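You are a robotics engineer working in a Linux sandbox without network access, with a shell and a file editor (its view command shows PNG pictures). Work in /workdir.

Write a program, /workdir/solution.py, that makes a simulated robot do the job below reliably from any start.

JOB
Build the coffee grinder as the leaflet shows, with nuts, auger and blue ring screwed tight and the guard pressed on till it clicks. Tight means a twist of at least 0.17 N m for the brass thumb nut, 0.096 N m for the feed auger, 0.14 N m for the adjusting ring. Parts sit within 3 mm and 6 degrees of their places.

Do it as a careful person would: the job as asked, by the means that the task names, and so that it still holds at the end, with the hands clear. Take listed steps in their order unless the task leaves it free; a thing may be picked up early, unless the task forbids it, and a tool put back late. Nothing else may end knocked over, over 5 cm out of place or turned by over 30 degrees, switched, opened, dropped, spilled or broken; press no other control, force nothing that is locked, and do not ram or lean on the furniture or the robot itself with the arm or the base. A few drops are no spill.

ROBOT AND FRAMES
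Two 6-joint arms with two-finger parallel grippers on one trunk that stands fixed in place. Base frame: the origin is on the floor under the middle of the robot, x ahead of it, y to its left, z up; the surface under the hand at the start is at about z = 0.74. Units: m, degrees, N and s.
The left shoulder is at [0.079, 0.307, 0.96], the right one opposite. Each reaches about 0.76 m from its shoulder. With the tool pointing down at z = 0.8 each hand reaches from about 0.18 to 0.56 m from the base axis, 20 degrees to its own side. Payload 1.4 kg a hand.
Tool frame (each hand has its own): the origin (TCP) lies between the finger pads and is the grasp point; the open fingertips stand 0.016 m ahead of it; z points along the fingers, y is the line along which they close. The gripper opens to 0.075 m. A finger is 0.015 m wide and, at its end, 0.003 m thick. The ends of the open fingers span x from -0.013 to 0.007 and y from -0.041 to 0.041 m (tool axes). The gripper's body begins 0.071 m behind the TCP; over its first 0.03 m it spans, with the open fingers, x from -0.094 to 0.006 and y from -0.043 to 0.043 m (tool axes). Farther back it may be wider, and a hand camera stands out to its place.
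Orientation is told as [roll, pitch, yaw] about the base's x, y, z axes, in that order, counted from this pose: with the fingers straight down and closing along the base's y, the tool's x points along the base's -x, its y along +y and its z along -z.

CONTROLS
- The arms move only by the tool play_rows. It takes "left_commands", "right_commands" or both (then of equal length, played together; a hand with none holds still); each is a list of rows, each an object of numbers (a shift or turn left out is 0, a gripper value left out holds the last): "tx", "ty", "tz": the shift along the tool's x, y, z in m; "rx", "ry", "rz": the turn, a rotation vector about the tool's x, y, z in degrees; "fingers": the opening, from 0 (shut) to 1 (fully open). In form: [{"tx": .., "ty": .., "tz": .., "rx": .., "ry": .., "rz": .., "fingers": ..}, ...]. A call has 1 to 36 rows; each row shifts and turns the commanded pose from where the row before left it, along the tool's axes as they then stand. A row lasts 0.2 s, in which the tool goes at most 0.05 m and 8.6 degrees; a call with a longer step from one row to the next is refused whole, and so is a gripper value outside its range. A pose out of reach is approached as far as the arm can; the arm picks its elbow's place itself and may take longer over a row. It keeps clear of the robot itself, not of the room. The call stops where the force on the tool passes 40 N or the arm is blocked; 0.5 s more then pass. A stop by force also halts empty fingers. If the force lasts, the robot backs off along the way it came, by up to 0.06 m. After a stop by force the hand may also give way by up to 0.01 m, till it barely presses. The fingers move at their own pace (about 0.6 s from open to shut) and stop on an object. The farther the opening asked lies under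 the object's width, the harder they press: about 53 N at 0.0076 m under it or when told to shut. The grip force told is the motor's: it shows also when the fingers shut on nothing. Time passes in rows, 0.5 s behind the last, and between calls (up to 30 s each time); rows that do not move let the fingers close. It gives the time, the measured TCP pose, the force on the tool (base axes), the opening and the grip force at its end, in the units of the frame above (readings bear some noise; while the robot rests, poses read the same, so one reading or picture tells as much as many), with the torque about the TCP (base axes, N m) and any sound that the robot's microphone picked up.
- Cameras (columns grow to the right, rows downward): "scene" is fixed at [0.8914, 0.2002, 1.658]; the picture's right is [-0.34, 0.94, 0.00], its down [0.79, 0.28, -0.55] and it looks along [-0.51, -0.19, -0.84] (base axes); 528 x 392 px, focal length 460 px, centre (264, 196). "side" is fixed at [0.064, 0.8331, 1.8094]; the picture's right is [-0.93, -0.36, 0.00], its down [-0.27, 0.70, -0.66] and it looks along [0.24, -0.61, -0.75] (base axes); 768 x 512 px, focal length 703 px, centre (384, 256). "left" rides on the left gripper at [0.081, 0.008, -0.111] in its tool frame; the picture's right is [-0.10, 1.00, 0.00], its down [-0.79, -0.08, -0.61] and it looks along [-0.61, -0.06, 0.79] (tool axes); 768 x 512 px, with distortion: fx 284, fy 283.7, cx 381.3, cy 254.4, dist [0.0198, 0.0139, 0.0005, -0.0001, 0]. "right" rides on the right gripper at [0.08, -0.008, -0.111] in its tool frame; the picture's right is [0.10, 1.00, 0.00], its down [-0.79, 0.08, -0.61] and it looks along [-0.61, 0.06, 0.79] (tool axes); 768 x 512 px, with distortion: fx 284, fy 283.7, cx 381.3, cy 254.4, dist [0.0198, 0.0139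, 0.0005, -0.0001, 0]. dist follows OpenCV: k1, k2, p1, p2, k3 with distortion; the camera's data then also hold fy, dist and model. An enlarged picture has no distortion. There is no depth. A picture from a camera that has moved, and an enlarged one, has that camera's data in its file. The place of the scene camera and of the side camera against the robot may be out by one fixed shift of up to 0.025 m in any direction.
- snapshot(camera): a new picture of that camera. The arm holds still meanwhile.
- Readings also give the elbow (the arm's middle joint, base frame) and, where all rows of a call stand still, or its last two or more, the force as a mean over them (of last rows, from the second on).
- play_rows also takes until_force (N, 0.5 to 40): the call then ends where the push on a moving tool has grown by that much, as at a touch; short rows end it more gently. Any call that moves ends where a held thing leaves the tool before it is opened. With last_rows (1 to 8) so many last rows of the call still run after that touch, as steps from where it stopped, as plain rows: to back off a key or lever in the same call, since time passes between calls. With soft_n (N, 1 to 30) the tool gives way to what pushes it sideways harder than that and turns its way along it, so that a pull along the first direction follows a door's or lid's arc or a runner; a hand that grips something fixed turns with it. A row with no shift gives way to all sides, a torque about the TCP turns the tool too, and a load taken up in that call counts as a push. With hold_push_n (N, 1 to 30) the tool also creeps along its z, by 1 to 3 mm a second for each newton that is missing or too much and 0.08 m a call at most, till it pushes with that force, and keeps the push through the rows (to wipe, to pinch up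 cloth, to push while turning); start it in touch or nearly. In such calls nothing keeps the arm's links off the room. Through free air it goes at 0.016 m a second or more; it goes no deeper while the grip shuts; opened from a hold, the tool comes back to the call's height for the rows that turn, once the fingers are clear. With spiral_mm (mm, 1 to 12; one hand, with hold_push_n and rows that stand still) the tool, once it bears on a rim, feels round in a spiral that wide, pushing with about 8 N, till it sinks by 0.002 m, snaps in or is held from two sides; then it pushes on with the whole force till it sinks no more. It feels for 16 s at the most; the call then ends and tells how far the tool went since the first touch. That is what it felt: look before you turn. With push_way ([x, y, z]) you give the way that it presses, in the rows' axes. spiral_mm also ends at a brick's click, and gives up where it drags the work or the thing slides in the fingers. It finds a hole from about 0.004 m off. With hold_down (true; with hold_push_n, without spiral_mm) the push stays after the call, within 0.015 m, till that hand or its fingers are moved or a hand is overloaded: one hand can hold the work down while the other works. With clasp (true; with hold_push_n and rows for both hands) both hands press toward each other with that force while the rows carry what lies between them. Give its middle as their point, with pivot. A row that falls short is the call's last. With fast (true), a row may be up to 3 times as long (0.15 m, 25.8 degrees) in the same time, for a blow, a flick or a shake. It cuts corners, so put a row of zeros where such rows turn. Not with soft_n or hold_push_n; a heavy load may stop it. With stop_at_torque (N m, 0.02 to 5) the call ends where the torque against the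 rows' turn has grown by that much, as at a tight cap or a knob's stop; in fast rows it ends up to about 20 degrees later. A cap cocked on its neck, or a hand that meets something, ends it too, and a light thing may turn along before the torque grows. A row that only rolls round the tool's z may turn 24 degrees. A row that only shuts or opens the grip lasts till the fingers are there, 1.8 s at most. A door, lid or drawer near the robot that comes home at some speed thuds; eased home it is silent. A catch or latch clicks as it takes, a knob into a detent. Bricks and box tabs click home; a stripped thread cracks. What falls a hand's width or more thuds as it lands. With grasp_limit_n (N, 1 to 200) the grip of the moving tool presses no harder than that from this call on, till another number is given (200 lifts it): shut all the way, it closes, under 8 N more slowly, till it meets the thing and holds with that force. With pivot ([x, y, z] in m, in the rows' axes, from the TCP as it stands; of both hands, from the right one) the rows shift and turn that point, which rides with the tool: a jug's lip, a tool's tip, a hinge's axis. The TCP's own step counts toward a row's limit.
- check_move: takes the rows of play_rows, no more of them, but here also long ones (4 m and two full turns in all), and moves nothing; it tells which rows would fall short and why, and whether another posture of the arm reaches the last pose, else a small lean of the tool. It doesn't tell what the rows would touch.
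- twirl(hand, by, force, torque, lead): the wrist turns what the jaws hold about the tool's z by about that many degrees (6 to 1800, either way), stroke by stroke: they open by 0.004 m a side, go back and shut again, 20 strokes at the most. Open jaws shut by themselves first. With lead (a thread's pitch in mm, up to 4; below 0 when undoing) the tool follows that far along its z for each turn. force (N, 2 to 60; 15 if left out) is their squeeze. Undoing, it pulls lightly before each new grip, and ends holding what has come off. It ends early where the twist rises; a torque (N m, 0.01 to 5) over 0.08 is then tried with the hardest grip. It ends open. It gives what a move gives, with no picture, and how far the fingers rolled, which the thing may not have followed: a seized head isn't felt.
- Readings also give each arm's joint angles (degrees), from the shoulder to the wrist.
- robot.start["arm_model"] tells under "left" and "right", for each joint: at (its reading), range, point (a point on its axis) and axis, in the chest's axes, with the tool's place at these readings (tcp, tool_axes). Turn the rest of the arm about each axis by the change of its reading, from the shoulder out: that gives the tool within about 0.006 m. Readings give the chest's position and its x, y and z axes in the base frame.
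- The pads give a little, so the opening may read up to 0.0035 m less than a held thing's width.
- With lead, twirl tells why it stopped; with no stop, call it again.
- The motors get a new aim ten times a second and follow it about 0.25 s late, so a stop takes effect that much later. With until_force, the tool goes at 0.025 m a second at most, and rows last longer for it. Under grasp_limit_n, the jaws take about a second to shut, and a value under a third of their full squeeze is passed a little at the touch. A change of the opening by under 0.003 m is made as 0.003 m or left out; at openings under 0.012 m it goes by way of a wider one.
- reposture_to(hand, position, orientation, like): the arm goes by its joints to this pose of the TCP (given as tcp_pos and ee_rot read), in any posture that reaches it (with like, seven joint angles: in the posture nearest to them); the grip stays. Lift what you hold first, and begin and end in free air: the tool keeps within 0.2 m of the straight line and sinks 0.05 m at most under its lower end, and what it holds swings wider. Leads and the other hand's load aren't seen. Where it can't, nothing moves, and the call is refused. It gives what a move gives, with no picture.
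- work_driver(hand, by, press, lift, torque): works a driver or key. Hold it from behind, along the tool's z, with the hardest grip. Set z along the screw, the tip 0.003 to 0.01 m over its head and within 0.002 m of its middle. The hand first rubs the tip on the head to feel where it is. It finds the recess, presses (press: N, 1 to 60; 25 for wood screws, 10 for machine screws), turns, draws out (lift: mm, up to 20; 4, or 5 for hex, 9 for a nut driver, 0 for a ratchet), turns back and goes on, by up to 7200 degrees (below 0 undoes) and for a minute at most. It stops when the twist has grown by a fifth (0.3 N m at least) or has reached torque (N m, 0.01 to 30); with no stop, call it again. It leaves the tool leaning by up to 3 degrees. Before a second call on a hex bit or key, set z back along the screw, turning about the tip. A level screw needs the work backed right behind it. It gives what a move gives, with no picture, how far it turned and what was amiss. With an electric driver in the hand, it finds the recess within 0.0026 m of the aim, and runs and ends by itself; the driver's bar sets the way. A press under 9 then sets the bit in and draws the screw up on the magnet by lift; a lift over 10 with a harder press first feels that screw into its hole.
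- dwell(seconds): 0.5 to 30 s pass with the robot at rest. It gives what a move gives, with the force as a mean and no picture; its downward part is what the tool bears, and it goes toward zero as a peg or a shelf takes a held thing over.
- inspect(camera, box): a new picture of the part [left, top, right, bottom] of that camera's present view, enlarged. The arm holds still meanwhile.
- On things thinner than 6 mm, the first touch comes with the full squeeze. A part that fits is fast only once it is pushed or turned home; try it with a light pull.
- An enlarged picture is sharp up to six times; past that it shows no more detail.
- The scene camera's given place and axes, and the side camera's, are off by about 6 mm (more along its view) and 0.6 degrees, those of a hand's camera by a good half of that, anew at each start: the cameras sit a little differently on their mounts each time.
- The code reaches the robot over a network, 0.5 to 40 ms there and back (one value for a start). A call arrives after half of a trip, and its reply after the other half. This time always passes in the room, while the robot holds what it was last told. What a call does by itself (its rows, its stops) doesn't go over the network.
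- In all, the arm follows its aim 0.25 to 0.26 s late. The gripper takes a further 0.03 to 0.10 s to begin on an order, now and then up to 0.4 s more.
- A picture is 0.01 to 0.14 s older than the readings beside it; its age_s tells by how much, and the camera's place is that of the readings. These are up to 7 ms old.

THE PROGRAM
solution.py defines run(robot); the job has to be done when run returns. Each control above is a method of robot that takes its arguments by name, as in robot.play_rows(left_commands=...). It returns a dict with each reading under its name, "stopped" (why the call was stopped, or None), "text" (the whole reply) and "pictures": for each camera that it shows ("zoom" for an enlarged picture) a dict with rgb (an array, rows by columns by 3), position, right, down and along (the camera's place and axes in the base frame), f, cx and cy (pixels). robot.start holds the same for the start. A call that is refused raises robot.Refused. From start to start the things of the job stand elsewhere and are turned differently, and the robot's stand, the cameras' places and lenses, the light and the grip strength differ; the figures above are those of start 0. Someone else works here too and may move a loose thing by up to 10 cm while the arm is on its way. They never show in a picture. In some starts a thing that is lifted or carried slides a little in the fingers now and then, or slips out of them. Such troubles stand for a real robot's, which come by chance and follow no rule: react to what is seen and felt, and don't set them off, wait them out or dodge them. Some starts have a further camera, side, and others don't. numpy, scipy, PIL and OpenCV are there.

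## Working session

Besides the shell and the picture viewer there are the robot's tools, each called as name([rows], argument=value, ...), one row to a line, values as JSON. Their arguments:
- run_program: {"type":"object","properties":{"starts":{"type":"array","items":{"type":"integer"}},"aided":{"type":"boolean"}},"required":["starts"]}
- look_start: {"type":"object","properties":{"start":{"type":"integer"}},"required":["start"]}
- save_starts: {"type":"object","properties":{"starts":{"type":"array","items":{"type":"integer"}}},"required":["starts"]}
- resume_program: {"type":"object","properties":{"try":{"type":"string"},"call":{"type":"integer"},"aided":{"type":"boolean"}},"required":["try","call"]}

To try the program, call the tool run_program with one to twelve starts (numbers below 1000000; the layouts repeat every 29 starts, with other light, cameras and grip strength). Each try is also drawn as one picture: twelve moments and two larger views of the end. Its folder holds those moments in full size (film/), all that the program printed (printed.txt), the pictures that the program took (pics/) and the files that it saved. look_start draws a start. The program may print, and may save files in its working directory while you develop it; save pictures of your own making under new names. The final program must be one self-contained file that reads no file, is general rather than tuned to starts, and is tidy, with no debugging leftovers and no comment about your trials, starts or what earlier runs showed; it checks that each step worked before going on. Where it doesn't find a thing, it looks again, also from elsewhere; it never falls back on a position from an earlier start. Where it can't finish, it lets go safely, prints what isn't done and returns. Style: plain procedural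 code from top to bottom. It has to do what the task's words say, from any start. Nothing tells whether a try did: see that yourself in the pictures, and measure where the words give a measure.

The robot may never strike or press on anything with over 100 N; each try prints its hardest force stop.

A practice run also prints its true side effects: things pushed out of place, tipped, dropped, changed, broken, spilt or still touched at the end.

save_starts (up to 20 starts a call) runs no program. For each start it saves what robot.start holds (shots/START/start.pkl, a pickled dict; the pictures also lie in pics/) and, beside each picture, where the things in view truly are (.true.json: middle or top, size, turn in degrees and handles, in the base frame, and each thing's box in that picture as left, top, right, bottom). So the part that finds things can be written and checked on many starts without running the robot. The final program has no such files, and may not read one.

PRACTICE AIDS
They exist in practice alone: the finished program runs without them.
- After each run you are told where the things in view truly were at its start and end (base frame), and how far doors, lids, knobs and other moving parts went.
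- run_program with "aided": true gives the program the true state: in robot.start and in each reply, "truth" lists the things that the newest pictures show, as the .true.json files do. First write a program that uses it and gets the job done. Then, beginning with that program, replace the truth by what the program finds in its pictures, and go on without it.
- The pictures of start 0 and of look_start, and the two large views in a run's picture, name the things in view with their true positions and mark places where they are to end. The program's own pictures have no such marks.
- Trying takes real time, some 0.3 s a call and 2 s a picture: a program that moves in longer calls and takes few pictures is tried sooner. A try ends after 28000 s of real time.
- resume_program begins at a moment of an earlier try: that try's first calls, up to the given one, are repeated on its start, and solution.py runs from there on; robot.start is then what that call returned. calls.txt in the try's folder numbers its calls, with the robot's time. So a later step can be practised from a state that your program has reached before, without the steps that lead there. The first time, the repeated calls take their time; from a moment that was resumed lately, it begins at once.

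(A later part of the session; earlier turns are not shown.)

```bash
cd /workdir; cat src/70_work.py
```

```text
# ---------------------------------------------------------------- handling parts

def seat_of(kind, number):
    """Where a part belongs, going by the part that it rests on."""
    host = {SPRING: CHAMBER, CARRIER: CHAMBER, BURR: CARRIER, RING: CARRIER, GASKET: RING, GUARD: RING}.get(kind)
    if host is None:
        return job.base.pose @ kind.seats[number]
    under = parts_of(host)[0].seat
    under = frame(turn(UP * heading(under[:, 0])), under[:3, 3])
    return job.base.pose @ under @ inverse(host.seats[0]) @ kind.seats[number]


def take(item, way):
    arm, kind, grasp = way.arm, item.kind, way.grasp
    travel(arm, shifted(way.pick, UP * 25 * MM), way.width + SPARE, pace=2)
    view, radius = look_at(arm, ball(centre_of(item), extent(kind) + 16 * MM)), extent(kind) + kind.height / 2
    spread = (2.5 * MM, 2.5 * MM, 0.8 * MM, 1 * DEG, 1 * DEG, 2 * DEG)
    starts = item.pose, slid(kind.solids, item.pose, view, centre_of(item), extent(kind), 7 * MM)
    found = max((fit(kind.solids, pose, [view], radius, fine_grains(kind), spread, slack=0.05 * MM) for pose in starts),
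                key=lambda guess: guess.score)
    if found.score < 0.45 * item.score:
        raise Failed("the %s isn't under the hand" % kind.name)
    item.pose = found.pose
    pick = item.pose @ inverse(grasp)
    glide(arm, shifted(pick, UP * 12 * MM), learn=True)
    settle(arm, shifted(pick, UP * 12 * MM), UP * TIP, tolerance(1.5, 4, 2.5, 3), 3)
    glide(arm, pick)
    settle(arm, pick, UP * TIP, tolerance(2, 1.3, 3, 3), 3)
    item.refused.append((arm, way.pick))
    set_fingers(arm, 0, kind.squeeze)
    if abs(arm.opening - way.width + 1 * MM) > 3.5 * MM and kind is not GASKET:
        raise Failed("the fingers missed the %s" % kind.name)
    item.grasp, item.home = inverse(hand_pose(arm)) @ item.pose, item.pose
    item.grasp[1, 3] = grasp[1, 3]
    arm.held, arm.width, arm.grip_width = item, way.width, arm.opening
    if kind is not BASE:
        rise(arm)


def rise(arm, pace=1):
    """Lifts the hand straight up; if it is over what is built, then clear of that."""
    pose = hand_pose(arm)
    top = max(carried(item.pose, item.kind.hull)[:, 2].max() for item in built())
    needed = (top + 8 * MM - hand_points(arm, pose)[:, 2].min()) * (flat_length(pose[:3, 3] - job.base.pose[:3, 3]) < 0.09)
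    glide(arm, shifted(pose, UP * max(needed, 28 * MM)), pace=pace)


def set_down(arm, pose):
    """Sets the held part on the ground."""
    item = arm.held
    goal = pose @ inverse(item.grasp)
    travel(arm, shifted(goal, UP * 22 * MM), pace=1.5)
    glide(arm, shifted(goal, UP * 5 * MM), learn=True)
    glide(arm, shifted(goal, -UP * 2 * MM))
    settle(arm, shifted(goal, -UP * 1 * MM), item.grasp[:3, 3], tolerance(20, 2, 4, 20), 2)
    let_go(arm)
    item.pose = righted(item.kind, item.pose)
    withdraw(arm)


def lined_up(arm, seat):
    """The tool's pose that puts the held part on seat with the least turn."""
    item = arm.held
    spin = heading((inverse(seat) @ hand_pose(arm) @ item.grasp)[:, 0])
    if item.kind.folds:
        spin -= wrap(spin, 2 * np.pi / item.kind.folds)
    return seat @ frame(turn(UP * spin)) @ inverse(item.grasp)


def height_over(arm, seat):
    return (hand_pose(arm) @ arm.held.grasp)[2, 3] - seat[2, 3]


def shoulder_sink(arm, point):
    """How a point of the tool moves for each radian that the shoulder alone lets it down."""
    pose, points, axes = chain(arm, true_joints(arm))
    return cross(axes[1], carried(pose, point) - points[1])


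def sink(arm, point, depth):
    """Lets the hand down, or up, by the shoulder alone, as far as it goes without force."""
    end = carried(hand_pose(arm), point)[2] - depth
    for more in np.array([0, 1.5, 3]) * MM * np.sign(depth):
        left = carried(hand_pose(arm), point)[2] - end
        if left * np.sign(depth) < 2.5 * MM or (more > 0 and arm.force[2] > 4):
            return
        follow(arm, [true_joints(arm) + np.eye(6)[1] * (left + more) / -shoulder_sink(arm, point)[2]])


def aim_over(arm, seat):
    """Sets the part where the shoulder alone will lower it onto its pin."""
    kind, foot = arm.held.kind, arm.held.grasp[:3, 3]
    slope = shoulder_sink(arm, foot)
    slope /= -slope[2]
    shear = np.eye(6)
    shear[:2, 2] = slope[:2]
    goal = shifted(lined_up(arm, seat), UP * (kind.entry - 1 * MM) - slope * (HOVER + 1 * MM))
    spin = np.clip(0.6 * MM / kind.radius / DEG, 0, 3) if kind.folds else 20
    if norm((goal - hand_pose(arm))[:3, 3]) > 7 * MM:
        glide(arm, goal, learn=True)
    return settle(arm, goal, foot, tolerance(0.7, 3, 2.5 if kind.radius > 20 * MM else 4, spin) @ shear, 8)


def on_pin(arm):
    """Whether something holds the part back as the wrist sways it to all sides."""
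    foot, aim = arm.held.grasp[:3, 3], arm.aim.copy()
    start, ways = carried(hand_pose(arm), foot), []
    for angle in np.array([0, 120, 240]) * DEG:
        sway = np.array([0, 0, 0, np.cos(angle), np.sin(angle), 0]) * 2.3 * DEG
        send(arm, [aim + sway / 2, aim + sway])
        ways.append(flat_length(carried(hand_pose(arm), foot) - start))
    send(arm, [aim])
    return max(ways) < 4.5 * MM


def has_entered(arm, number):
    """Whether the held part, let down, is on its pin or in its bore. Where something stopped it, the pictures tell."""
    kind = arm.held.kind
    if height_over(arm, seat_of(kind, number)) < max(kind.entry - 4.5 * MM, 1.5 * MM) and arm.force[2] < 2.5 and not kind.tight:
        return kind is not SPRING or on_pin(arm)
    follow(arm, [true_joints(arm)])
    sight_held(arm)
    offset = (hand_pose(arm) @ arm.held.grasp - seat_of(kind, number))[:3, 3]
    return offset[2] < kind.entry - 2 * MM and flat_length(offset) < 2 * MM


def enter(arm, number):
    """Gets the held part onto its pin or into its bore."""
    item, kind = arm.held, arm.held.kind
    for aside in (0, 0, 1, 1j, -1, -1j):
        if sight_held(arm) < 0.12:
            raise Failed("the %s isn't seen in the fingers" % kind.name)
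        seat = seat_of(kind, number)
        aim_over(arm, shifted(seat, np.array([aside.real, aside.imag, 0]) * 1.3 * MM))
        sink(arm, item.grasp[:3, 3], height_over(arm, seat) - max(kind.entry - 7 * MM, -1 * MM))
        if has_entered(arm, number):
            return seat_of(kind, number)
        glide(arm, shifted(hand_pose(arm), UP * (kind.entry + HOVER + 3 * MM - height_over(arm, seat))))
    raise Failed("the %s doesn't go onto its place" % kind.name)


def let_go(arm):
    item = arm.held
    item.pose, arm.held = hand_pose(arm) @ item.grasp, None
    follow(arm, [true_joints(arm)])
    set_fingers(arm, arm.width + 5 * MM)
    return item


def withdraw(arm):
    rise(arm, 1.5)
    set_fingers(arm, OPEN)


def confirm(arm, item, number, highest):
    """Looks, if need be from other sides too, whether a part is on its pin. Tells how far it stands over its seat."""
    for yaw in (None, -50, 50):
        seat = seat_of(item.kind, number)
        if yaw:
            travel(arm, viewpoint(arm, seat[:3, 3] + item.kind.middle, yaw * DEG, 0.07), OPEN)
        height, score = sight_seated(arm, item, seat, 0, highest)
        if score > (0.2 if yaw else 0.24):
            return height
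    item.seat = None
    raise Failed("the %s isn't on its place" % item.kind.name)


def put_on(way, number):
    """Brings the held part to its place and lets it slide down there."""
    arm = way.arm
    item, kind = arm.held, arm.held.kind
    travel(arm, shifted(way.place @ way.grasp @ inverse(item.grasp), UP * (kind.entry + 12 * MM)), pace=1.5)
    watch(arm, way.place[:3, 3] + UP * kind.entry / 2)
    seat = enter(arm, number)
    depth = max(way.stop, kind.entry - 7 * MM) if kind.tight else way.stop or -1 * MM
    glide(arm, shifted(lined_up(arm, seat), UP * depth))
    let_go(arm)
    drop = item.pose[2, 3] - seat[2, 3]
    item.pose = shifted(item.pose, -UP * drop)
    withdraw(arm)
    return confirm(arm, item, number, max(drop, 0) + 3 * MM)


def press_plan(item, top, avoid):
    """The handiest arm and pose that set both fingertips on a part's crown, turned away from the poses to avoid."""
    opening, poses = 2 * item.kind.crown - 2 * MM, GRASP_TURNS.copy()
    corner = poses[..., :3, 2] * TIP - poses[..., :3, 0] * np.clip(poses[..., 2:3, 0] * 0.1, -5 * MM, 5 * MM)
    poses[..., :3, 3] = top - corner
    costs = np.array([strain(arm, poses, opening, 30 * MM, 2 * DEG) for arm in job.arms])
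    costs += ((LEANS - 11 * DEG) / (15 * DEG)) ** 2 + sum(3 * (poses[..., :3, 1] @ bad[:3, 1]) ** 2 for bad in avoid)
    cloud = cloud_near(top, item)
    for k in np.argsort(costs.ravel())[:400]:
        index = np.unravel_index(k, costs.shape)
        if np.isfinite(costs[index]) and room_at(poses[index[1:]], opening, cloud) > 1.5 * MM:
            return job.arms[index[0]], poses[index[1:]], opening
    raise Failed("no hand can press on the %s" % item.kind.name)


def press(item, number, height, avoid):
    """Presses a part down with the fingertips, harder and harder, until it clicks or the force is spent."""
    kind, seat = item.kind, seat_of(item.kind, number)
    arm, pose, opening = press_plan(item, seat[:3, 3] + UP * (height + kind.crown_height), avoid)
    avoid.append(pose)
    travel(arm, shifted(pose, UP * 20 * MM), OPEN, pace=1.5)
    watch(arm, seat[:3, 3])
    pose = shifted(pose, -UP * height)
    height = confirm(arm, item, number, kind.entry)
    pose = shifted(pose, (seat_of(kind, number) - seat)[:3, 3] + UP * height)
    set_fingers(arm, opening)
    glide(arm, shifted(pose, UP * 4 * MM), learn=True)
    settle(arm, shifted(pose, UP * 4 * MM), UP * TIP, tolerance(1.3, 2.5, 3, 8), 4)
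    glide(arm, shifted(pose, -UP * 1 * MM))
    job.clicked = False
    for force in np.linspace(0, kind.push, 2 + kind.push // 6)[1:]:
        low = (hand_pose(arm) - pose)[2, 3]
        glide(arm, shifted(pose, UP * (low - 1 * MM)), push=-UP * force)
        if job.clicked or arm.force[2] > kind.push:
            break
    item.clicked |= job.clicked
    follow(arm, [true_joints(arm)])
    withdraw(arm)
    return confirm(arm, item, number, max(height, 0) + 2 * MM)


def stroke_plan(item, low):
    """The longest run of tool poses, clockwise round a seated part, along which the fingers can hold it."""
    table, widths, dislike = grasp_table(item.kind)
    cloud, best = cloud_near(low, item), None
    for arm in sorted(job.arms, key=lambda arm: span(arm, low)):
        for poses, width, extra in zip(frame(None, low) @ table[:3], widths, dislike):
            cost = strain(arm, poses, width, item.kind.entry + 10 * MM)
            for lean in np.flatnonzero((LEANS > -1 * DEG) & (LEANS < 51 * DEG)):
                run = []
                for spin in range(2 * len(SPINS), 0, -1):
                    pose = poses[spin % len(SPINS), lean]
                    fits = np.isfinite(cost[spin % len(SPINS), lean]) and room_at(pose, width + 7 * MM, cloud) > 2 * MM
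                    run = run + [pose] if fits else []
                    merit = min(len(run), 42) - 4 * extra - LEANS[lean] / (5 * DEG) - 20 * span(arm, low)
                    if len(run) > 3 and (best is None or merit > best.merit):
                        best = Record(arm=arm, merit=merit, poses=run, width=width, low=low)
    if best is None:
        raise Failed("no hand can turn the %s" % item.kind.name)
    return best


def tighten(arm, item, axis, wide):
    """With a firm grip, turns on in small steps until the wrist bears well over the twist that is asked for."""
    set_fingers(arm, 0, 40)
    start, joints, aim, tight = hand_pose(arm), true_joints(arm), arm.aim.copy(), False
    for angle in np.arange(3, 64, 4) * DEG:
        send(arm, [aim + joint_path(arm, [turned(start, -UP * angle, axis)])[0] - joints])
        wound = (abs(arm.aim[5] - arm.joints[5]) - arm.lag[:, 5].mean()) * STIFFNESS[5]
        tight = (arm.torque[2] + wound) / 2 > 1.5 * item.kind.tight + 0.08
        if tight:
            break
    follow(arm, [true_joints(arm)])
    set_fingers(arm, wide)
    if not tight:
        glide(arm, start)
    return tight


def rewind(arm, path):
    follow(arm, path[:np.argmin(np.abs(path[:, 5] - true_joints(arm)[5])) + 1][::-1], learn=True, pace=2.9)


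def screw(item, number):
    """Screws a part down by light strokes, whose slip spares the thread, and then tightens it."""
    kind, seat = item.kind, seat_of(item.kind, number)
    run = stroke_plan(item, seat[:3, 3])
    arm, wide, height = run.arm, run.width + 10 * MM, item.pose[2, 3] - seat[2, 3]
    travel(arm, shifted(run.poses[0], UP * (height + 25 * MM)), wide, pace=2)
    watch(arm, seat[:3, 3])
    height, _ = sight_seated(arm, item, seat, height, kind.entry)
    met, binds = False, 0
    for stroke in range(1, 36):
        seat = seat_of(kind, number)
        poses = [shifted(pose, seat[:3, 3] - run.low + UP * max(height, 0)) for pose in run.poses]
        path = joint_path(arm, poses)
        if stroke == 1:
            glide(arm, poses[0], learn=True)
        settle(arm, poses[0], UP * TIP, tolerance(2.2 - 0.7 * met, 1.6, 5, 10), 2)
        if met and height < 2.2 * MM + binds * 0.3 * MM and tighten(arm, item, seat[:3, 3], wide):
            withdraw(arm)
            return confirm(arm, item, number, 3 * MM)
        binds += met
        set_fingers(arm, 0, kind.stroke_grip)
        met = follow(arm, path, push=-UP * 2, pace=2, stop_at_torque=0.07)
        set_fingers(arm, wide)
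        rewind(arm, path)
        height -= kind.pitch * len(poses) / len(SPINS)
        if met or stroke % 4 == 0:
            height, _ = sight_seated(arm, item, seat, max(height, 0), max(height, 0) + 3 * MM)
        if binds > 4:
            break
    raise Failed("the %s doesn't screw down" % kind.name)
```

```bash
cd /workdir; cat src/60_look.py src/80_job.py
```

```text
# ---------------------------------------------------------------- looking

SURVEY = [(0.32, 0.44, 0.93, 10, -5, 0), (0.45, 0.48, 0.92, 75, 10, 0), (0.47, 0.42, 0.93, -20, 15, 14),
          (0.47, 0.32, 0.93, 85, 0, -10), (0.56, 0.30, 0.92, 5, 28, -10), (0.52, 0.13, 0.92, 25, 25, 5),
          (0.45, 0.20, 0.93, -90, 0, 0), (0.42, 0.04, 0.92, -45, 10, 15), (0.38, 0.08, 0.93, 50, 0, 0),
          (0.29, 0.18, 0.91, 15, -18, -10)]


def tour(arm, stray=0.0):
    """Pictures of the arm's half of the table from many sides; stray varies the viewpoints."""
    views = []
    for x, y, z, yaw, lean, roll in SURVEY:
        pose = tool_pose([x, arm.side * y, z], arm.side * yaw * DEG, lean * DEG, arm.side * roll * DEG)
        varied = turned(shifted(pose, job.random.uniform(-stray, stray, 3) * [1, 1, 0]),
                        UP * job.random.uniform(-stray, stray) * 10, pose[:3, 3])
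        travel(arm, varied if postures(arm, varied)[1] > 0 else pose, OPEN, pace=2)
        views.append(look(arm))
    park(arm)
    return views


def survey():
    """Finds the arms' true geometry, the boards, the base and the parts."""
    views = [arm.lens for arm in job.arms]
    for arm in job.arms:
        park(arm)
    for arm in job.arms:
        views += tour(arm)
        seat_camera(arm, [view for view in views if view.arm is arm])
    pairs = matched_rays(views)
    calibrate(views, pairs)
    map_ground(views)
    job.things = [job.base]
    middle = np.mean([board.pose[:3, 3] for board in job.boards], 0)
    find_base(views, [middle + [ahead, 0, 0] for ahead in (-0.03, 0.05, 0.13)], 0.045)
    find_parts(views, LARGE)
    recalibrate(views, pairs)
    find_parts(views, SMALL)
    job.fittings = [thing(kind, board.pose @ frame(None, np.array([x, y, 8]) * MM))
                    for board, fittings in zip(job.boards, BOARD_FITTINGS) for kind, x, y in fittings]


def search(kind):
    """Looks over the table again, from other viewpoints, and finds the base and all loose parts afresh."""
    job.searches += 1
    views = [view for arm in job.arms for view in tour(arm, 0.04)]
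    job.things = built()
    find_base(views, [job.base.pose[:3, 3] + [x, y, 0] for x, y in ((0, 0), (-0.06, -0.06), (-0.06, 0.06), (0.06, -0.06), (0.06, 0.06))], 0.05)
    kinds = LARGE + SMALL
    find_parts(views, sorted(kinds, key=lambda other: other is not kind) if job.searches % 2 == 0 else kinds)


def ball(centre, radius):
    return centre + unit(np.random.default_rng(0).normal(size=(60, 3))) * radius


def solids_of(items):
    return [solid for item in items for solid in placed(item.kind.solids, item.pose)]


def fine_grains(kind):
    return (2, 1.2, 0.7, 0.45) if kind.radius > 35 * MM else (1.2, 0.7, 0.4, 0.25)


def views_round(point, radius, distance):
    """Enlarged pictures of a place from two sides."""
    arm, views = min(job.arms, key=lambda arm: span(arm, point)), []
    yaws = (np.array([-40, 40]) + job.random.uniform(-12, 12)) * DEG
    for yaw in yaws[::-1] if arm.side * arm.joints[5] < 0 else yaws:
        travel(arm, viewpoint(arm, point, yaw, distance), OPEN, pace=2)
        views.append(look_at(arm, ball(point, radius)))
    return views


def study(item):
    """Looks at a loose part closely. Tells how well the pictures bear it out."""
    return recognise(item, views_round(centre_of(item), extent(item.kind) + 16 * MM, 0.06 + 0.8 * item.kind.radius))


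def study_base():
    centre = job.base.pose[:3, 3].copy()
    views = views_round(centre + UP * 30 * MM, 0.13, 0.16)
    find_base(views, [centre], 0.015)
    move_base(fit(BASE.solids, job.base.pose, views, 0.16, (1.2, 0.8), LYING_FLAT, slack=0.7 * MM).pose)


def rest_height(kind, pose):
    """How far a part's lowest point lies over the ground, or over its pegs."""
    points = carried(pose, kind.hull)
    height = np.min(points[:, 2] - ground_height(points))
    return height - 7 * MM * (kind in (WASHER, PADDLE, CONE) and height > 3.5 * MM)


def righted(kind, pose):
    """The nearest pose in which a part stands or lies on flat ground."""
    pose = turned(pose, -unit(cross(UP, pose[:3, 2])) * wrap(slant(pose), np.pi / 2), carried(pose, kind.middle))
    return shifted(pose, -UP * rest_height(kind, pose))


def recognise(item, views):
    """Finds from close pictures where a loose part is and how it lies."""
    kind, centre, grains = item.kind, centre_of(item), fine_grains(item.kind)
    scans = scan(kind, edge_patches(views, centre, extent(kind) + 10 * MM, grains[1] * MM), centre, 8 * MM)
    poses = [item.pose]
    for tilt in (0, *kind.tilts):
        poses += [pose for _, pose in scans if abs(slant(pose) - tilt * DEG) < DEG][:2 if tilt else 1]
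    best = best_fit(kind, poses, views, grains, LYING_ANYHOW, slack=0.7 * MM)
    if kind in (NUT, AUGER):
        flipped = best.pose @ turned(np.eye(4), [np.pi, 0, 0], kind.middle)
        best = best_fit(kind, [best.pose, flipped], views, grains, LYING_ANYHOW, slack=0.7 * MM)
    flat = best_fit(kind, [righted(kind, best.pose)], views, grains, RESTING, slack=0.7 * MM)
    on_edge = abs(beside_boards(carried(best.pose, kind.middle))) < kind.radius + 2 * MM
    if flat.score > best.score * (0.93 if on_edge else 0.75):
        best = flat
    item.pose, item.score = best.pose, best.score
    return rating(kind, best, views)


def fit_assembly(view, point, cover):
    """Where a picture shows the base with what is built on it."""
    solids = [solid for item in built() for solid in placed(item.kind.solids, item.seat)]
    start = frame(turn(UP * heading(job.base.pose[:, 0])), [*job.base.pose[:2, 3], TABLE])
    spread = (4 * MM, 4 * MM, 1 * MM, 0.3 * DEG, 0.3 * DEG, 2 * DEG)
    start = slid(solids, start, view, point, 0.12, 14 * MM, cover)
    sight = point - view.pose[:3, 3]
    start = shifted(start, sight * (TABLE - start[2, 3]) / sight[2] * (sight[2] < -0.6 * norm(sight)))
    return fit(solids, start, [view], 0.16, (1.2, 0.6), spread, cover, slack=0.01 * MM)


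def watch(arm, point):
    """Lets the other hand look on from its own side."""
    watcher = other(arm)
    for distance in (0.27, 0.33, 0.4):
        pose = viewpoint(watcher, point, -watcher.side * 25 * DEG, distance, (45, 35, 55, 25))
        if arms_apart(watcher, joint_path(watcher, [pose])[0], true_joints(arm)) > 0.1:
            break
    if angle_between(hand_pose(watcher)[:3, 2], point - hand_pose(watcher)[:3, 3]) > 14 * DEG or watcher.opening < 0.07:
        travel(watcher, pose, OPEN, polite=False, pace=2)


def two_views(arm, point, radius):
    """Pictures of the work by both hands, made to agree on the assembly. Tells also what covers the work in them."""
    hand = hand_pose(arm)
    cover = [gripper(hand, arm.opening)] + (placed(arm.held.kind.solids, hand @ arm.held.grasp) if arm.held else [])
    views = [look_at(eye, ball(point, radius)) for eye in (arm, other(arm))]
    for view in views:
        found = fit_assembly(view, point, cover)
        view.score = found.score
        if view.arm is arm:
            if found.score < 0.25:
                job.base_lost = True
                raise Failed("the base isn't where it was")
            move_base(found.pose)
        else:
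            change = job.base.pose @ inverse(found.pose)
            view.pose, view.hand = change @ view.pose, change @ view.hand
    return views


def sight_held(arm):
    """Finds how a part that hangs over its seat sits in the fingers, and where the seat is."""
    item, kind = arm.held, arm.held.kind
    views = two_views(arm, carried(hand_pose(arm) @ item.grasp, -UP * 12 * MM), max(kind.radius + 10 * MM, 45 * MM))
    to_tool = inverse(views[0].hand)
    local = [altered(view, pose=to_tool @ view.pose, hand=to_tool @ view.hand) for view in views]
    cover = [gripper(np.eye(4), arm.opening)] + placed(solids_of(built()), to_tool)
    spread = (2.5 * MM, 0.6 * MM, 2.5 * MM, 2 * DEG, 6 * DEG, 3 * DEG)
    sight = unit((carried(item.grasp, kind.middle) - arm.mount[:3, 3]) * [1, 0, 1])
    found = [fit(kind.solids, shifted(item.grasp, shift * MM), local, extent(kind) + kind.height / 2, fine_grains(kind), spread,
                 cover, 0.15 * MM) for shift in (0 * sight, 5 * sight, -5 * sight, 4 * UP)]
    best = max(found, key=lambda guess: (guess.score - 0.2) * guess.count ** 0.3 * (1.2 if guess is found[0] else 1))
    item.grasp = best.pose
    return best.score


def sight_seated(arm, item, seat, expected, highest):
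    """Finds how far over its seat a part stands on its pin, and how clearly the pictures show it there."""
    kind = item.kind
    spin = heading((inverse(seat) @ item.pose)[:, 0]) * bool(kind.folds)
    place, item.seat = inverse(job.base.pose) @ seat @ frame(turn(UP * spin)), None
    views = two_views(arm, seat[:3, 3] + kind.middle, max(kind.radius + 10 * MM, 45 * MM))
    cover = [gripper(hand_pose(arm), arm.opening)] + solids_of(built())
    spread, found = (0.25 * MM, 0.25 * MM, 1.5 * MM, 1.5 * DEG, 1.5 * DEG, 2 * DEG), []
    for heights in ([expected], np.arange(0, max(highest, 0) + 2.4 * MM, 2.5 * MM)):
        poses = [shifted(job.base.pose @ place, UP * height) for height in heights]
        found.append(best_fit(kind, poses, views, fine_grains(kind)[1:], spread, cover, 0.15 * MM))
    best = found[int(found[1].score > found[0].score + 0.06)]
    item.pose, item.seat = best.pose, inverse(job.base.pose) @ best.pose
    return item.seat[2, 3] - place[2, 3], best.score


# ---------------------------------------------------------------- the job

def locate(kind, number):
    """The handiest loose part of a kind, freshly looked at."""
    for attempt in range(6):
        items = [item for item in loose() if item.kind is kind]
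        if items:
            item = min(items, key=lambda item: slant(item.pose) + norm((item.pose - seat_of(kind, number))[:3, 3]))
            before = thing(kind, item.pose)
            if study(item) > 0.27 - 0.02 * attempt:
                return item
            job.lost.append(before)
        search(kind)
    raise Failed("the %s isn't found" % kind.name)


def stage(item, way):
    take(item, way)
    set_down(way.arm, way.place @ way.grasp)
    item.refused = []


def fetch(kind, number):
    """Takes a part in a grasp that suits its place, setting it down on the way where that helps."""
    for stagings in range(5):
        item = locate(kind, number)
        way = plan(item, seat_of(kind, number), kind.entry)
        cost = way.cost - 2 * stagings if way else np.inf
        detour = plan_staging(item, number, cost) if cost > 3.5 else None
        if detour:
            stage(item, detour)
        elif way:
            take(item, way)
            return way
        else:
            break
    raise Failed("no hand can bring the %s to its place" % kind.name)


def recover():
    """Puts back what a hand still holds and gets the hands clear of the work."""
    for arm in job.arms:
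        item = arm.held
        if item and item is not job.base and arm.opening > arm.grip_width - 3 * MM:
            rise(arm)
            set_down(arm, item.home)
        elif item or headroom(arm, hand_pose(arm)) < 8 * MM:
            arm.width = max(arm.width * bool(item), arm.opening)
            if item:
                let_go(arm)
                item.pose = righted(item.kind, item.pose)
            set_fingers(arm, arm.width + 5 * MM)
            withdraw(arm)


def persist(step, *arguments):
    """Tries a step again and again, clearing up after each mishap."""
    for _ in range(7):
        try:
            recover()
            if job.base_lost:
                search(BASE)
            return step(*arguments)
        except (Failed, job.robot.Refused, ValueError, IndexError, cv2.error) as mishap:
            print("Trying again:", mishap)
    raise Failed("the tries are used up")


def base_goal():
    """The spot in the lane between the boards where both arms can work on the base, and the ground it sweeps on the way."""
    start, beside = job.base.pose[:3, 3], beside_boards(job.cells)
    inland = cv2.distanceTransform(job.table, cv2.DIST_L2, 5) * 4 * MM
    lane = (inland > 0.105) & between_boards(job.cells) & (beside < 0.2) & (job.cells[..., 0] < start[0])
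    cost = sum(np.maximum(flat_length(job.cells - arm.square[0]), 0.43) for arm in job.arms) / 2
    cost += 3 * np.maximum(BASE.radius + 20 * MM - beside, 0) + 0.15 * flat_length(job.cells - start)
    best = np.unravel_index(np.where(lane, cost, np.inf).argmin(), cost.shape)
    goal = np.array([*job.cells[best][:2], TABLE])
    if not lane[best] or np.mean([max(span(arm, start), 0.45) for arm in job.arms]) < cost[best] + 0.02:
        return None, None
    along = np.clip(dot((job.cells - start)[..., :2], (goal - start)[:2]) / flat_length(goal - start) ** 2, 0, 1)
    return goal, flat_length(job.cells - start - along[..., None] * (goal - start)) < BASE.radius + 6 * MM


def drag(goal):
    """Draws the base over the table by its shaft."""
    way = plan(job.base, shifted(job.base.pose, (goal - job.base.pose[:3, 3]) * [1, 1, 0]))
    if way is None:
        return
    take(job.base, way)
    job.base_lost = True
    arm, shaft = way.arm, carried(job.base.grasp, BASE.grips[0, :3])
    start = hand_pose(arm)
    whole = (goal - carried(start, shaft)) * [1, 1, 0]
    for _ in range(12):
        done = dot(carried(hand_pose(arm), shaft) - carried(start, shaft), unit(whole))
        if done > norm(whole) - 12 * MM:
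            break
        glide(arm, shifted(start, unit(whole) * min(done + 35 * MM, norm(whole))), push=unit(whole) * 11)
    let_go(arm)
    withdraw(arm)
    job.base.pose = frame(None, [*carried(job.base.pose, BASE.grips[0, :3])[:2], TABLE])
    study_base()


def bring_base():
    """Draws the base into good reach of both arms, after clearing its way."""
    goal, zone = base_goal()
    if goal is None:
        return
    for item in sorted(loose(), key=lambda item: -item.kind.radius):
        if zone[cell_of(carried(item.pose, item.kind.hull))].any():
            if study(item) < 0.25:
                job.lost.append(thing(item.kind, item.pose))
                search(item.kind)
                raise Failed("the %s isn't where it was" % item.kind.name)
            way = plan_staging(item, 0, np.inf, zone)
            if way is None:
                return
            stage(item, way)
    study_base()
    drag(goal)


def fit_part(kind, number):
    """Puts one part on, unless it is on already, and screws or presses it home."""
    seat = seat_of(kind, number)
    on = [item for item in built() if item.kind is kind and flat_length((item.pose - seat)[:3, 3]) < 10 * MM]
    if on:
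        item, height = on[0], (on[0].pose - seat)[2, 3]
    else:
        way = fetch(kind, number)
        item, job.clicked = way.arm.held, False
        height = put_on(way, number)
        item.clicked = job.clicked
    pressed = []
    if kind.tight:
        height = screw(item, number)
    while kind.push and len(pressed) < 2 and (height > 2 * MM or kind in (GASKET, GUARD) and not (pressed or item.clicked)):
        height = press(item, number, height, pressed)
    if height > 3.5 * MM and kind is not SPRING or kind is GUARD and not item.clicked:
        raise Failed("the %s isn't home" % kind.name)


def start_up(robot):
    job.robot, job.random = robot, np.random.default_rng(1)
    job.arms = [make_arm(name, robot.start) for name in ("right", "left")]
    job.base = thing(BASE, np.eye(4))
    job.base.seat = np.eye(4)
    job.things, job.fittings, job.lost, job.searches = [], [], [], 0
    job.clicked, job.base_lost = False, False
    take_readings(robot.start)
    for arm in job.arms:
        arm.lens = make_view(arm, robot.start["pictures"][arm.name])
    for arm in job.arms:
        anchor(arm)


def run(robot):
    start_up(robot)
    steps = [(kind, number) for kind in LEAFLET for number in range(len(kind.seats))]
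    try:
        persist(survey)
        persist(bring_base)
        while steps:
            persist(fit_part, *steps[0])
            steps.pop(0)
    except Failed:
        print("Not done:", ", ".join(kind.name for kind, _ in steps))
    try:
        persist(lambda: [park(arm) for arm in job.arms])
    except Failed:
        print("The hands could not be parked.")
    if not steps:
        print("The grinder is built.")
```

```bash
cd /workdir; cat src/42_find.py
```

```text
# ---------------------------------------------------------------- finding things

def thing(kind, pose):
    return Record(kind=kind, pose=pose, seat=None, refused=[], score=0.0, clicked=False)


def parts_of(kind):
    return [item for item in job.things if item.kind is kind]


def built():
    return [item for item in job.things if item.seat is not None]


def loose():
    return [item for item in job.things if item.seat is None]


def move_base(pose):
    for item in built():
        item.pose = pose @ item.seat


def centre_of(item):
    return carried(item.pose, item.kind.middle)


def extent(kind):
    return np.hypot(kind.radius, kind.height / 2)


def ground_height(points):
    """The height of table and boards under points, with the boards' edges smoothed."""
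    flat = np.asarray(points) * [1, 1, 0] + UP * (TABLE + BOARD) / 2
    inside = [np.min(TRAY.solids[0].half[:2] - np.abs(carried(inverse(board.pose), flat)[..., :2]), -1)
              for board in job.boards]
    return TABLE + (BOARD - TABLE) * np.clip(0.5 + np.max(inside + [flat[..., 0] * 0 - 1], 0) / (12 * MM), 0, 1)


def open_pixels(view):
    if not hasattr(view, "open"):
        view.open = 1 - cv2.dilate(hand_shadow(view, view), np.ones((7, 7), np.uint8))
    return view.open


def steepest(views, points, count, values):
    """For each point, what values(view) holds at it in the views that look down on it best."""
    costs, found = [], []
    for view in views:
        pixels, way = pixels_of(view, points), points - view.pose[:3, 3]
        seen = (sample(open_pixels(view), pixels) > 0) & (way @ view.pose[:3, 2] > 0)
        costs.append(np.where(seen, dot(way, way) / np.abs(way[..., 2]), np.inf).astype(np.float32))
        found.append(sample(values(view), pixels) * seen[..., None])
    return np.take_along_axis(np.array(found), np.argsort(costs, 0)[:count, ..., None], 0)


def views_on(views, point, radius, count):
    """The views that show the surroundings of a point best."""
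    ring = point + np.array([level(angle) for angle in np.arange(8) * np.pi / 4] + [UP * 0]) * radius
    costs = []
    for view in views:
        way = point - view.pose[:3, 3]
        seen = np.mean(sample(open_pixels(view), pixels_of(view, ring)[None]) > 0) * (way @ view.pose[:3, 2] > 0)
        costs.append(dot(way, way) / abs(way[2]) / max(seen, 1e-3) ** 2)
    return [views[k] for k in np.argsort(costs)[:count] if costs[k] < 2]


def grid(low, high, step, height):
    x, y = np.meshgrid(np.arange(low[0], high[0], step), np.arange(low[1], high[1], step), indexing="ij")
    return np.dstack([x, y, x * 0 + height])


def tint(rgb):
    """Brightness, and red and blue against green, as logarithms."""
    return cv2.transform(cv2.log(rgb + np.float32(12)), np.array([[0, 1, 0], [1, -1, 0], [0, -1, 1.0]]))


def map_ground(views):
    """Learns each camera's colour of the table, and finds the table's outline, the two boards and what stands beside them."""
    cells = grid((0.14, -0.62), (0.84, 0.72), 4 * MM, BOARD)
    for arm in job.arms:
        colours = tint(steepest([view for view in views if view.arm is arm], cells, 1, lambda view: view.rgb)[0])
        colours = colours[(colours[..., 0] > 4.3) & (np.abs(cells[..., 1] - arm.side * 0.2) < 0.3)]
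        arm.table = np.median(colours[colours[:, 1] < np.percentile(colours[:, 1], 10) + 0.12], 0)
    colours = steepest(views, cells, 1, lambda view: tint(view.rgb) - view.arm.table)[0]
    green = np.float32((np.abs(colours[..., 1]) < 0.1) & (np.abs(colours[..., 2]) < 0.15) & (colours[..., 0] > -1))
    wood = np.float32((colours[..., 1] > 0.12) & (colours[..., 2] < -0.12))
    shape, scores = grid((-0.2, -0.2), (0.2, 0.2), 4 * MM, 0) + [2 * MM, 2 * MM, 0], []
    yaws = np.arange(-30, 31, 2) * DEG
    for yaw in yaws:
        out = np.max(np.abs(shape @ turn(UP * yaw))[..., :2] - TRAY.solids[0].half[:2], -1)
        inner, outer = np.float32((out < 0) & (out > -0.04)), np.float32((out > 0) & (out < 0.025))
        scores.append(cv2.filter2D(wood, -1, inner / inner.sum()) + cv2.filter2D(green, -1, outer / outer.sum()))
    scores, job.boards = np.array(scores), []
    for _ in range(2):
        k, i, j = np.unravel_index(scores.argmax(), scores.shape)
        scores[:, :, np.abs(cells[0, :, 1] - cells[i, j, 1]) < 0.3] = 0
        pose = frame(turn(UP * yaws[k]), [*cells[i, j, :2], TABLE])
        found = fit(TRAY.solids, pose, views_on(views, pose[:3, 3], 0.12, 6), 0.22, (3, 1.5), LYING_FLAT)
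        job.boards.append(thing(TRAY, found.pose))
    job.boards.sort(key=lambda board: board.pose[1, 3])
    job.cells = cells
    job.table = cv2.morphologyEx(np.uint8(green + (ground_height(cells) > TABLE) > 0), cv2.MORPH_OPEN, np.ones((4, 4)))
    foreign = np.uint8((job.table == 0) & ~between_boards(cells) & (cells[..., 0] > job.boards[1].pose[0, 3] - 0.12))
    depth = cv2.distanceTransform(cv2.morphologyEx(foreign, cv2.MORPH_OPEN, np.ones((11, 11))), cv2.DIST_L2, 5) * 4 * MM
    job.clutter = (cells + UP * np.minimum(depth - 5 * MM, 22 * MM)[..., None])[(depth > 0) & (beside_boards(cells) > 0.02)]


def looks(view):
    """For each pixel: its tint against the table's, and how much more than plain ground or a straight edge it shows."""
    xx, xy, yy = cv2.split(cv2.GaussianBlur(slopes_of(view.rgb), (0, 0), 4))
    corners = np.sqrt(np.maximum((xx + yy) / 2 - cv2.magnitude((xx - yy) / 2, xy), 0))
    return np.dstack([tint(view.rgb) - view.arm.table, corners])


def chart(views, low, high):
    """What the pictures agree on, over the ground between two corners."""
    cells = grid(low, high, 3 * MM, 0)
    cells[..., 2] = ground_height(cells)
    values = np.median(steepest(views, cells + UP * 7 * MM, 3, looks), 0)
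    return Record(cells=cells, colour=values[..., :3], busy=np.minimum(values[..., 3], 0.04), views=views)


def colour_gap(kind, colour):
    return (((colour - kind.colour) / [0.4, 0.13, 0.17]) ** 2).sum(-1)


def likely_spots(kind, ground, allowed, count):
    blur = np.clip(0.6 * kind.radius, 4 * MM, 25 * MM) / (3 * MM)
    alike = np.float32(np.exp(-0.5 * colour_gap(kind, ground.colour)) * allowed)
    likely = cv2.GaussianBlur(alike, (0, 0), blur) * cv2.GaussianBlur(np.float32(ground.busy * allowed), (0, 0), blur) ** 2
    peaks = (likely == cv2.dilate(likely, np.ones((7, 7)))) & (likely > 0.01 * likely.max())
    return ground.cells[peaks][np.argsort(-likely[peaks])[:count]]


def resting_turns(kind):
    steps = {0: 1, 1: 40, 3: 12}[kind.folds]
    turns = [turn(UP * k * 2 * np.pi / steps / max(kind.folds, 1)) for k in range(steps)]
    for tilt in kind.tilts:
        steps = int(16 * np.sin(tilt * DEG) ** 0.7) or 1
        turns += [turn(level(k * 2 * np.pi / steps) * tilt * DEG) for k in range(steps)]
    return turns


def rough_outline(kind, eye, spacing):
    """The outline as from about that direction, kept for further use."""
    rise = round(angle_between(eye, UP) / (8 * DEG))
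    side = round(heading(eye) / (30 * DEG)) % 12 if kind.folds else 0
    if (rise, side, spacing) not in kind.outlines:
        eye_at = kind.middle + turn(UP * side * 30 * DEG) @ turn([0, rise * 8 * DEG, 0]) @ UP * 0.28
        kind.outlines[rise, side, spacing] = np.array(outline(kind.solids, eye_at, spacing))
    return kind.outlines[rise, side, spacing] @ turn(UP * (0 if kind.folds else -heading(eye)))


def edge_patches(views, centre, radius, grain):
    """Patches that tell, for eight directions, how surely such an edge runs near each pixel."""
    parts = [part for part in (patch(view, centre, radius, grain) for view in views) if part]
    for part in parts:
        maps = []
        for angle in np.arange(8) * np.pi / 8:
            strength = edge_strength(part.slopes, np.float32(np.cos(angle)), np.float32(np.sin(angle)))
            clear = cv2.dilate(strength ** 2 / (strength ** 2 + 0.03 ** 2), np.ones((2, 2)))
            clear = cv2.GaussianBlur(clear, (0, 0), 0.8) - 0.5 * cv2.GaussianBlur(clear, (0, 0), 5)
            maps.append(np.where(part.free > 0, clear, np.float32(0.05)))
        part.maps, part.grain = np.array(maps), grain
    return parts


def agreement(part, points, ways, moves):
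    """How well edges lie on those of a patch, for each of some shifts in pixels."""
    pixels, normals = projected_edges(part, points, ways)
    bins = np.int32(np.rint(np.arctan2(normals[:, 1], normals[:, 0]) / (np.pi / 8))) % 8
    strides = [1, part.free.shape[1]]
    spots = np.int32(np.rint(pixels)) @ strides + bins * part.free.size
    return part.maps.take(spots[:, None] + moves @ strides, mode="clip").mean(0)


def scan(kind, parts, centre, radius):
    """Slides the kind's outline over the ground round centre. Gives (score, pose) for each way that it may lie."""
    if not parts:
        return []
    places = grid(centre - radius, centre + radius + 1e-6, 1.5 * parts[0].grain, 0).reshape(-1, 3)
    places[:, 2] = ground_height(places)
    places = np.concatenate([places + UP * rise * MM for rise in ((0, 7) if kind in (WASHER, PADDLE, CONE) else (0,))])
    moves = [np.int32(np.rint(pixels_of(part, places + kind.middle) - pixels_of(part, centre + kind.middle)))
             for part in parts]
    found = []
    for rotation in resting_turns(kind):
        origin = -(kind.hull @ rotation[2]).min() * UP - (rotation @ kind.middle) * [1, 1, 0]
        pose, total = frame(rotation, centre + origin), 0
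        for part, move in zip(parts, moves):
            eye = carried(inverse(pose), part.pose[:3, 3]) - kind.middle
            points, ways = rough_outline(kind, eye, max(2 * MM, round(kind.radius / 6, 3)))
            total = total + agreement(part, carried(pose, points), ways @ rotation.T, move)
        found.append((total.max() / len(parts), frame(rotation, places[total.argmax()] + origin)))
    return sorted(found, key=lambda pair: -pair[0])


def slid(solids, pose, view, centre, radius, reach, cover=()):
    """The pose shifted across the line of sight to where a picture bears it out best."""
    grain = reach / 12
    for part in edge_patches([view], centre, radius + reach, grain):
        points, ways = outline(solids, carried(inverse(pose), view.pose[:3, 3]), 4 * grain, placed(cover, inverse(pose)))
        points, ways = carried(pose, points), ways @ pose[:3, :3].T
        seen = sample(part.free, pixels_of(part, points)[None])[0] > 0 if len(points) else []
        if np.any(seen):
            moves = np.mgrid[-12:13, -12:13].reshape(2, -1).T
            move = moves[np.argmax(agreement(part, points[seen], ways[seen], moves) - 2e-4 * dot(moves, moves))]
            depth = (centre - view.pose[:3, 3]) @ view.pose[:3, 2]
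            return shifted(pose, view.pose[:3, :2] @ move * depth / part.f)
    return pose


def colour_of(kind, pose, views):
    """A part's brightness, redness and blueness against those of the table."""
    inside = (kind.hull[::3] + kind.hull[::3][::-1] * 0.1) / 1.1
    inside = carried(pose, inside[clearance(kind.solids, inside) < 0])
    colours = []
    for view in views:
        pixels = pixels_of(view, inside)[None]
        colours.append((tint(sample(view.rgb, pixels)) - view.arm.table)[sample(open_pixels(view), pixels) > 0])
    return np.median(np.concatenate(colours + [np.zeros((1, 3))]), 0)


def rating(kind, found, views):
    """How well a fit's edges and colour bear the kind out."""
    return found.score - min(0.025 * colour_gap(kind, colour_of(kind, found.pose, views)), 0.3)


def best_fit(kind, poses, views, grains, spread, cover=(), slack=0.35 * MM):
    """Fits from each of the poses, a coil also turned, and refines the best at the finest grain."""
    radius = extent(kind) + kind.height / 2
    starts = [pose @ frame(turn(UP * spin)) for pose in poses for spin in kind.spins]
    if len(starts) == 1:
        return fit(kind.solids, starts[0], views, radius, grains, spread, cover, slack)
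    best = max((fit(kind.solids, pose, views, radius, grains[:-1], spread, cover, slack) for pose in starts),
               key=lambda guess: guess.score)
    return fit(kind.solids, best.pose, views, radius, grains[-2:], spread, cover, slack, best.shifts)


def refit(kind, pose, views, grains):
    return best_fit(kind, [pose], views, grains, LYING_ANYHOW if kind.tilts else LYING_FLAT)


def guesses(kind, views, spots, count):
    """Fits of the kind near the spots, the best first."""
    reach, scans = min(0.7 * kind.radius, 20 * MM) + 6 * MM, []
    grain = np.clip(kind.radius / 25, 1.2 * MM, 2.4 * MM)
    for spot in spots:
        near = views_on(views, spot, kind.radius, 4)
        for score, pose in scan(kind, edge_patches(near, spot, reach + extent(kind), grain), spot, reach)[:1]:
            scans.append((rating(kind, Record(score=score, pose=pose), near), pose, near))
    found = []
    for _, pose, near in sorted(scans, key=lambda entry: -entry[0])[:count]:
        found.append(refit(kind, pose, near, (grain / MM, grain / MM / 1.5)))
        found[-1].rating = rating(kind, found[-1], near)
    return sorted(found, key=lambda guess: -guess.rating)


def covered(item, points, margin):
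    """Whether the ground at the points lies under a thing or close to it."""
    if item.kind.folds:
        solids = placed(item.kind.solids, item.pose)
        gaps = [clearance(solids, points + UP * rise * MM) for rise in (2, 15, 23)]
        return (np.min(gaps, 0) < margin) | (flat_length(points - item.pose[:3, 3]) < 25 * MM)
    return flat_length(points - centre_of(item)) < item.kind.radius + margin


def beside_boards(points):
    return np.min([np.max(np.abs(carried(inverse(board.pose), points)[..., :2]) - TRAY.solids[0].half[:2], -1)
                   for board in job.boards], 0)


def between_boards(points):
    right, left = [board.pose[:3, 3] for board in job.boards]
    return (dot(points - right, left - right) > 0) & (dot(points - left, left - right) < 0)


def find_base(views, spots, reach):
    """Finds the base, with what is built on it, round some spots."""
    whole = kind(BASE.name, BASE.colour, [solid for item in built() for solid in placed(item.kind.solids, item.seat)], folds=1)
    scans = []
    for spot in spots:
        scans += scan(whole, edge_patches(views_on(views, spot, 0.06, 4), spot, 0.125 + reach, 3 * MM), spot, reach)[:3]
    found = [fit(whole.solids, frame(pose[:3, :3], [*pose[:2, 3], TABLE]), views_on(views, pose[:3, 3], 0.06, 4), 0.16, (3, 2), LYING_FLAT)
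             for _, pose in sorted(scans, key=lambda pair: -pair[0])[:5]]
    if not found:
        raise Failed("the base isn't found")
    move_base(max(found, key=lambda guess: guess.score).pose)
    job.base_lost = False


def find_parts(views, kinds):
    """Looks for the parts that are missing: on and round the boards, and round the places where any were lost."""
    ground = chart(views, (0.16, -0.6), (0.8, 0.68))
    off = np.abs(ground.cells - np.mean([board.pose[:3, 3] for board in job.boards], 0))
    allowed = (beside_boards(ground.cells) < 0.05) | ((off[..., 0] < 0.19) & (off[..., 1] < 0.2))
    for item in job.things:
        allowed &= ~covered(item, ground.cells, 4 * MM)
    for kind in kinds:
        lost = [centre_of(item) for item in job.lost if item.kind is kind]
        area = allowed | np.any([flat_length(ground.cells - centre) < 0.14 for centre in lost] + [allowed], 0)
        wanted = len(kind.seats) - len(parts_of(kind))
        spots = likely_spots(kind, ground, area, int(np.clip(0.15 / kind.radius, 3, 16)) + 4 * len(lost)) if wanted else []
        found = guesses(kind, views, spots, wanted + 2 + len(lost))
        for guess in found:
            guess.rating -= 0.12 * sum(flat_length(carried(guess.pose, kind.middle) - centre) < 12 * MM for centre in lost)
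        for guess in sorted(found, key=lambda guess: -guess.rating):
            item = thing(kind, guess.pose)
            if wanted and not any(covered(other, centre_of(item) * [1, 1, 0] + UP * BOARD, 2 * MM) for other in job.things):
                job.things.append(item)
                item.rating = guess.rating
                allowed &= ~covered(item, ground.cells, 4 * MM)
                wanted -= 1


def landmarks(item, views):
    """The middle of a thing that lies flat, put at its true height, and the rays on which the pictures show it."""
    kind, radius = item.kind, extent(item.kind) + item.kind.height / 2
    near = [view for view in views_on(views, centre_of(item), kind.radius / 2, 9) if norm(view.pose[:3, 3] - centre_of(item)) < 0.42]
    found = fit(kind.solids, item.pose, near, radius, (1.2, 0.8), LYING_FLAT, slack=0.8 * MM)
    point, sightings = carried(found.pose, kind.middle), []
    for k, shift in found.shifts.items():
        view = near[k]
        part = patch(view, found.pose[:3, 3], radius, 0.7 * MM)
        part.shift = shift
        own = fit_level(kind.solids, found.pose, [part], 0.7 * MM, [1e-6] * 6, slack=2 * MM, windows=(1.5, 1, 1))
        if own.score > 0.4 and own.count > 30:
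            ray = (point - view.pose[:3, 3]) @ view.pose[:3, :3] + [*own.shifts[0], 0]
            sightings.append(([other is view for other in views].index(True), unit(ray)))
    foot = TABLE if kind is BASE else ground_height(point) + (7 * MM if kind in (WASHER, PADDLE) else 0)
    return [(np.array([*point[:2], foot + kind.height / 2]), sightings)] if len(sightings) > 2 else []


def recalibrate(views, pairs):
    """Takes the things found so far as landmarks, and finds them again with the better geometry."""
    marks = [mark for item in job.things if slant(item.pose) < 4 * DEG
             and (item is job.base or beside_boards(centre_of(item)) < 0) for mark in landmarks(item, views)]
    items = job.boards + job.things
    nearest = [views_on(views, centre_of(item), item.kind.radius / 2, 5) for item in items]
    before = [[inverse(view.pose) @ item.pose for view in near] for item, near in zip(items, nearest)]
    calibrate(views, pairs, marks)
    for item, near, poses in zip(items, nearest, before):
        place = np.mean([(view.pose @ pose)[:3, 3] for view, pose in zip(near, poses)], 0)
        if slant(item.pose) < 4 * DEG:
            place[2] = TABLE if item.kind in (BASE, TRAY) else ground_height(place) + 7 * MM * (item.kind in (WASHER, PADDLE))
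            item.pose = frame(turn(UP * heading(item.pose[:, 0])), place)
        item.pose = refit(item.kind, frame(item.pose[:3, :3], place), near, (2.5, 1.5, 1)).pose
```

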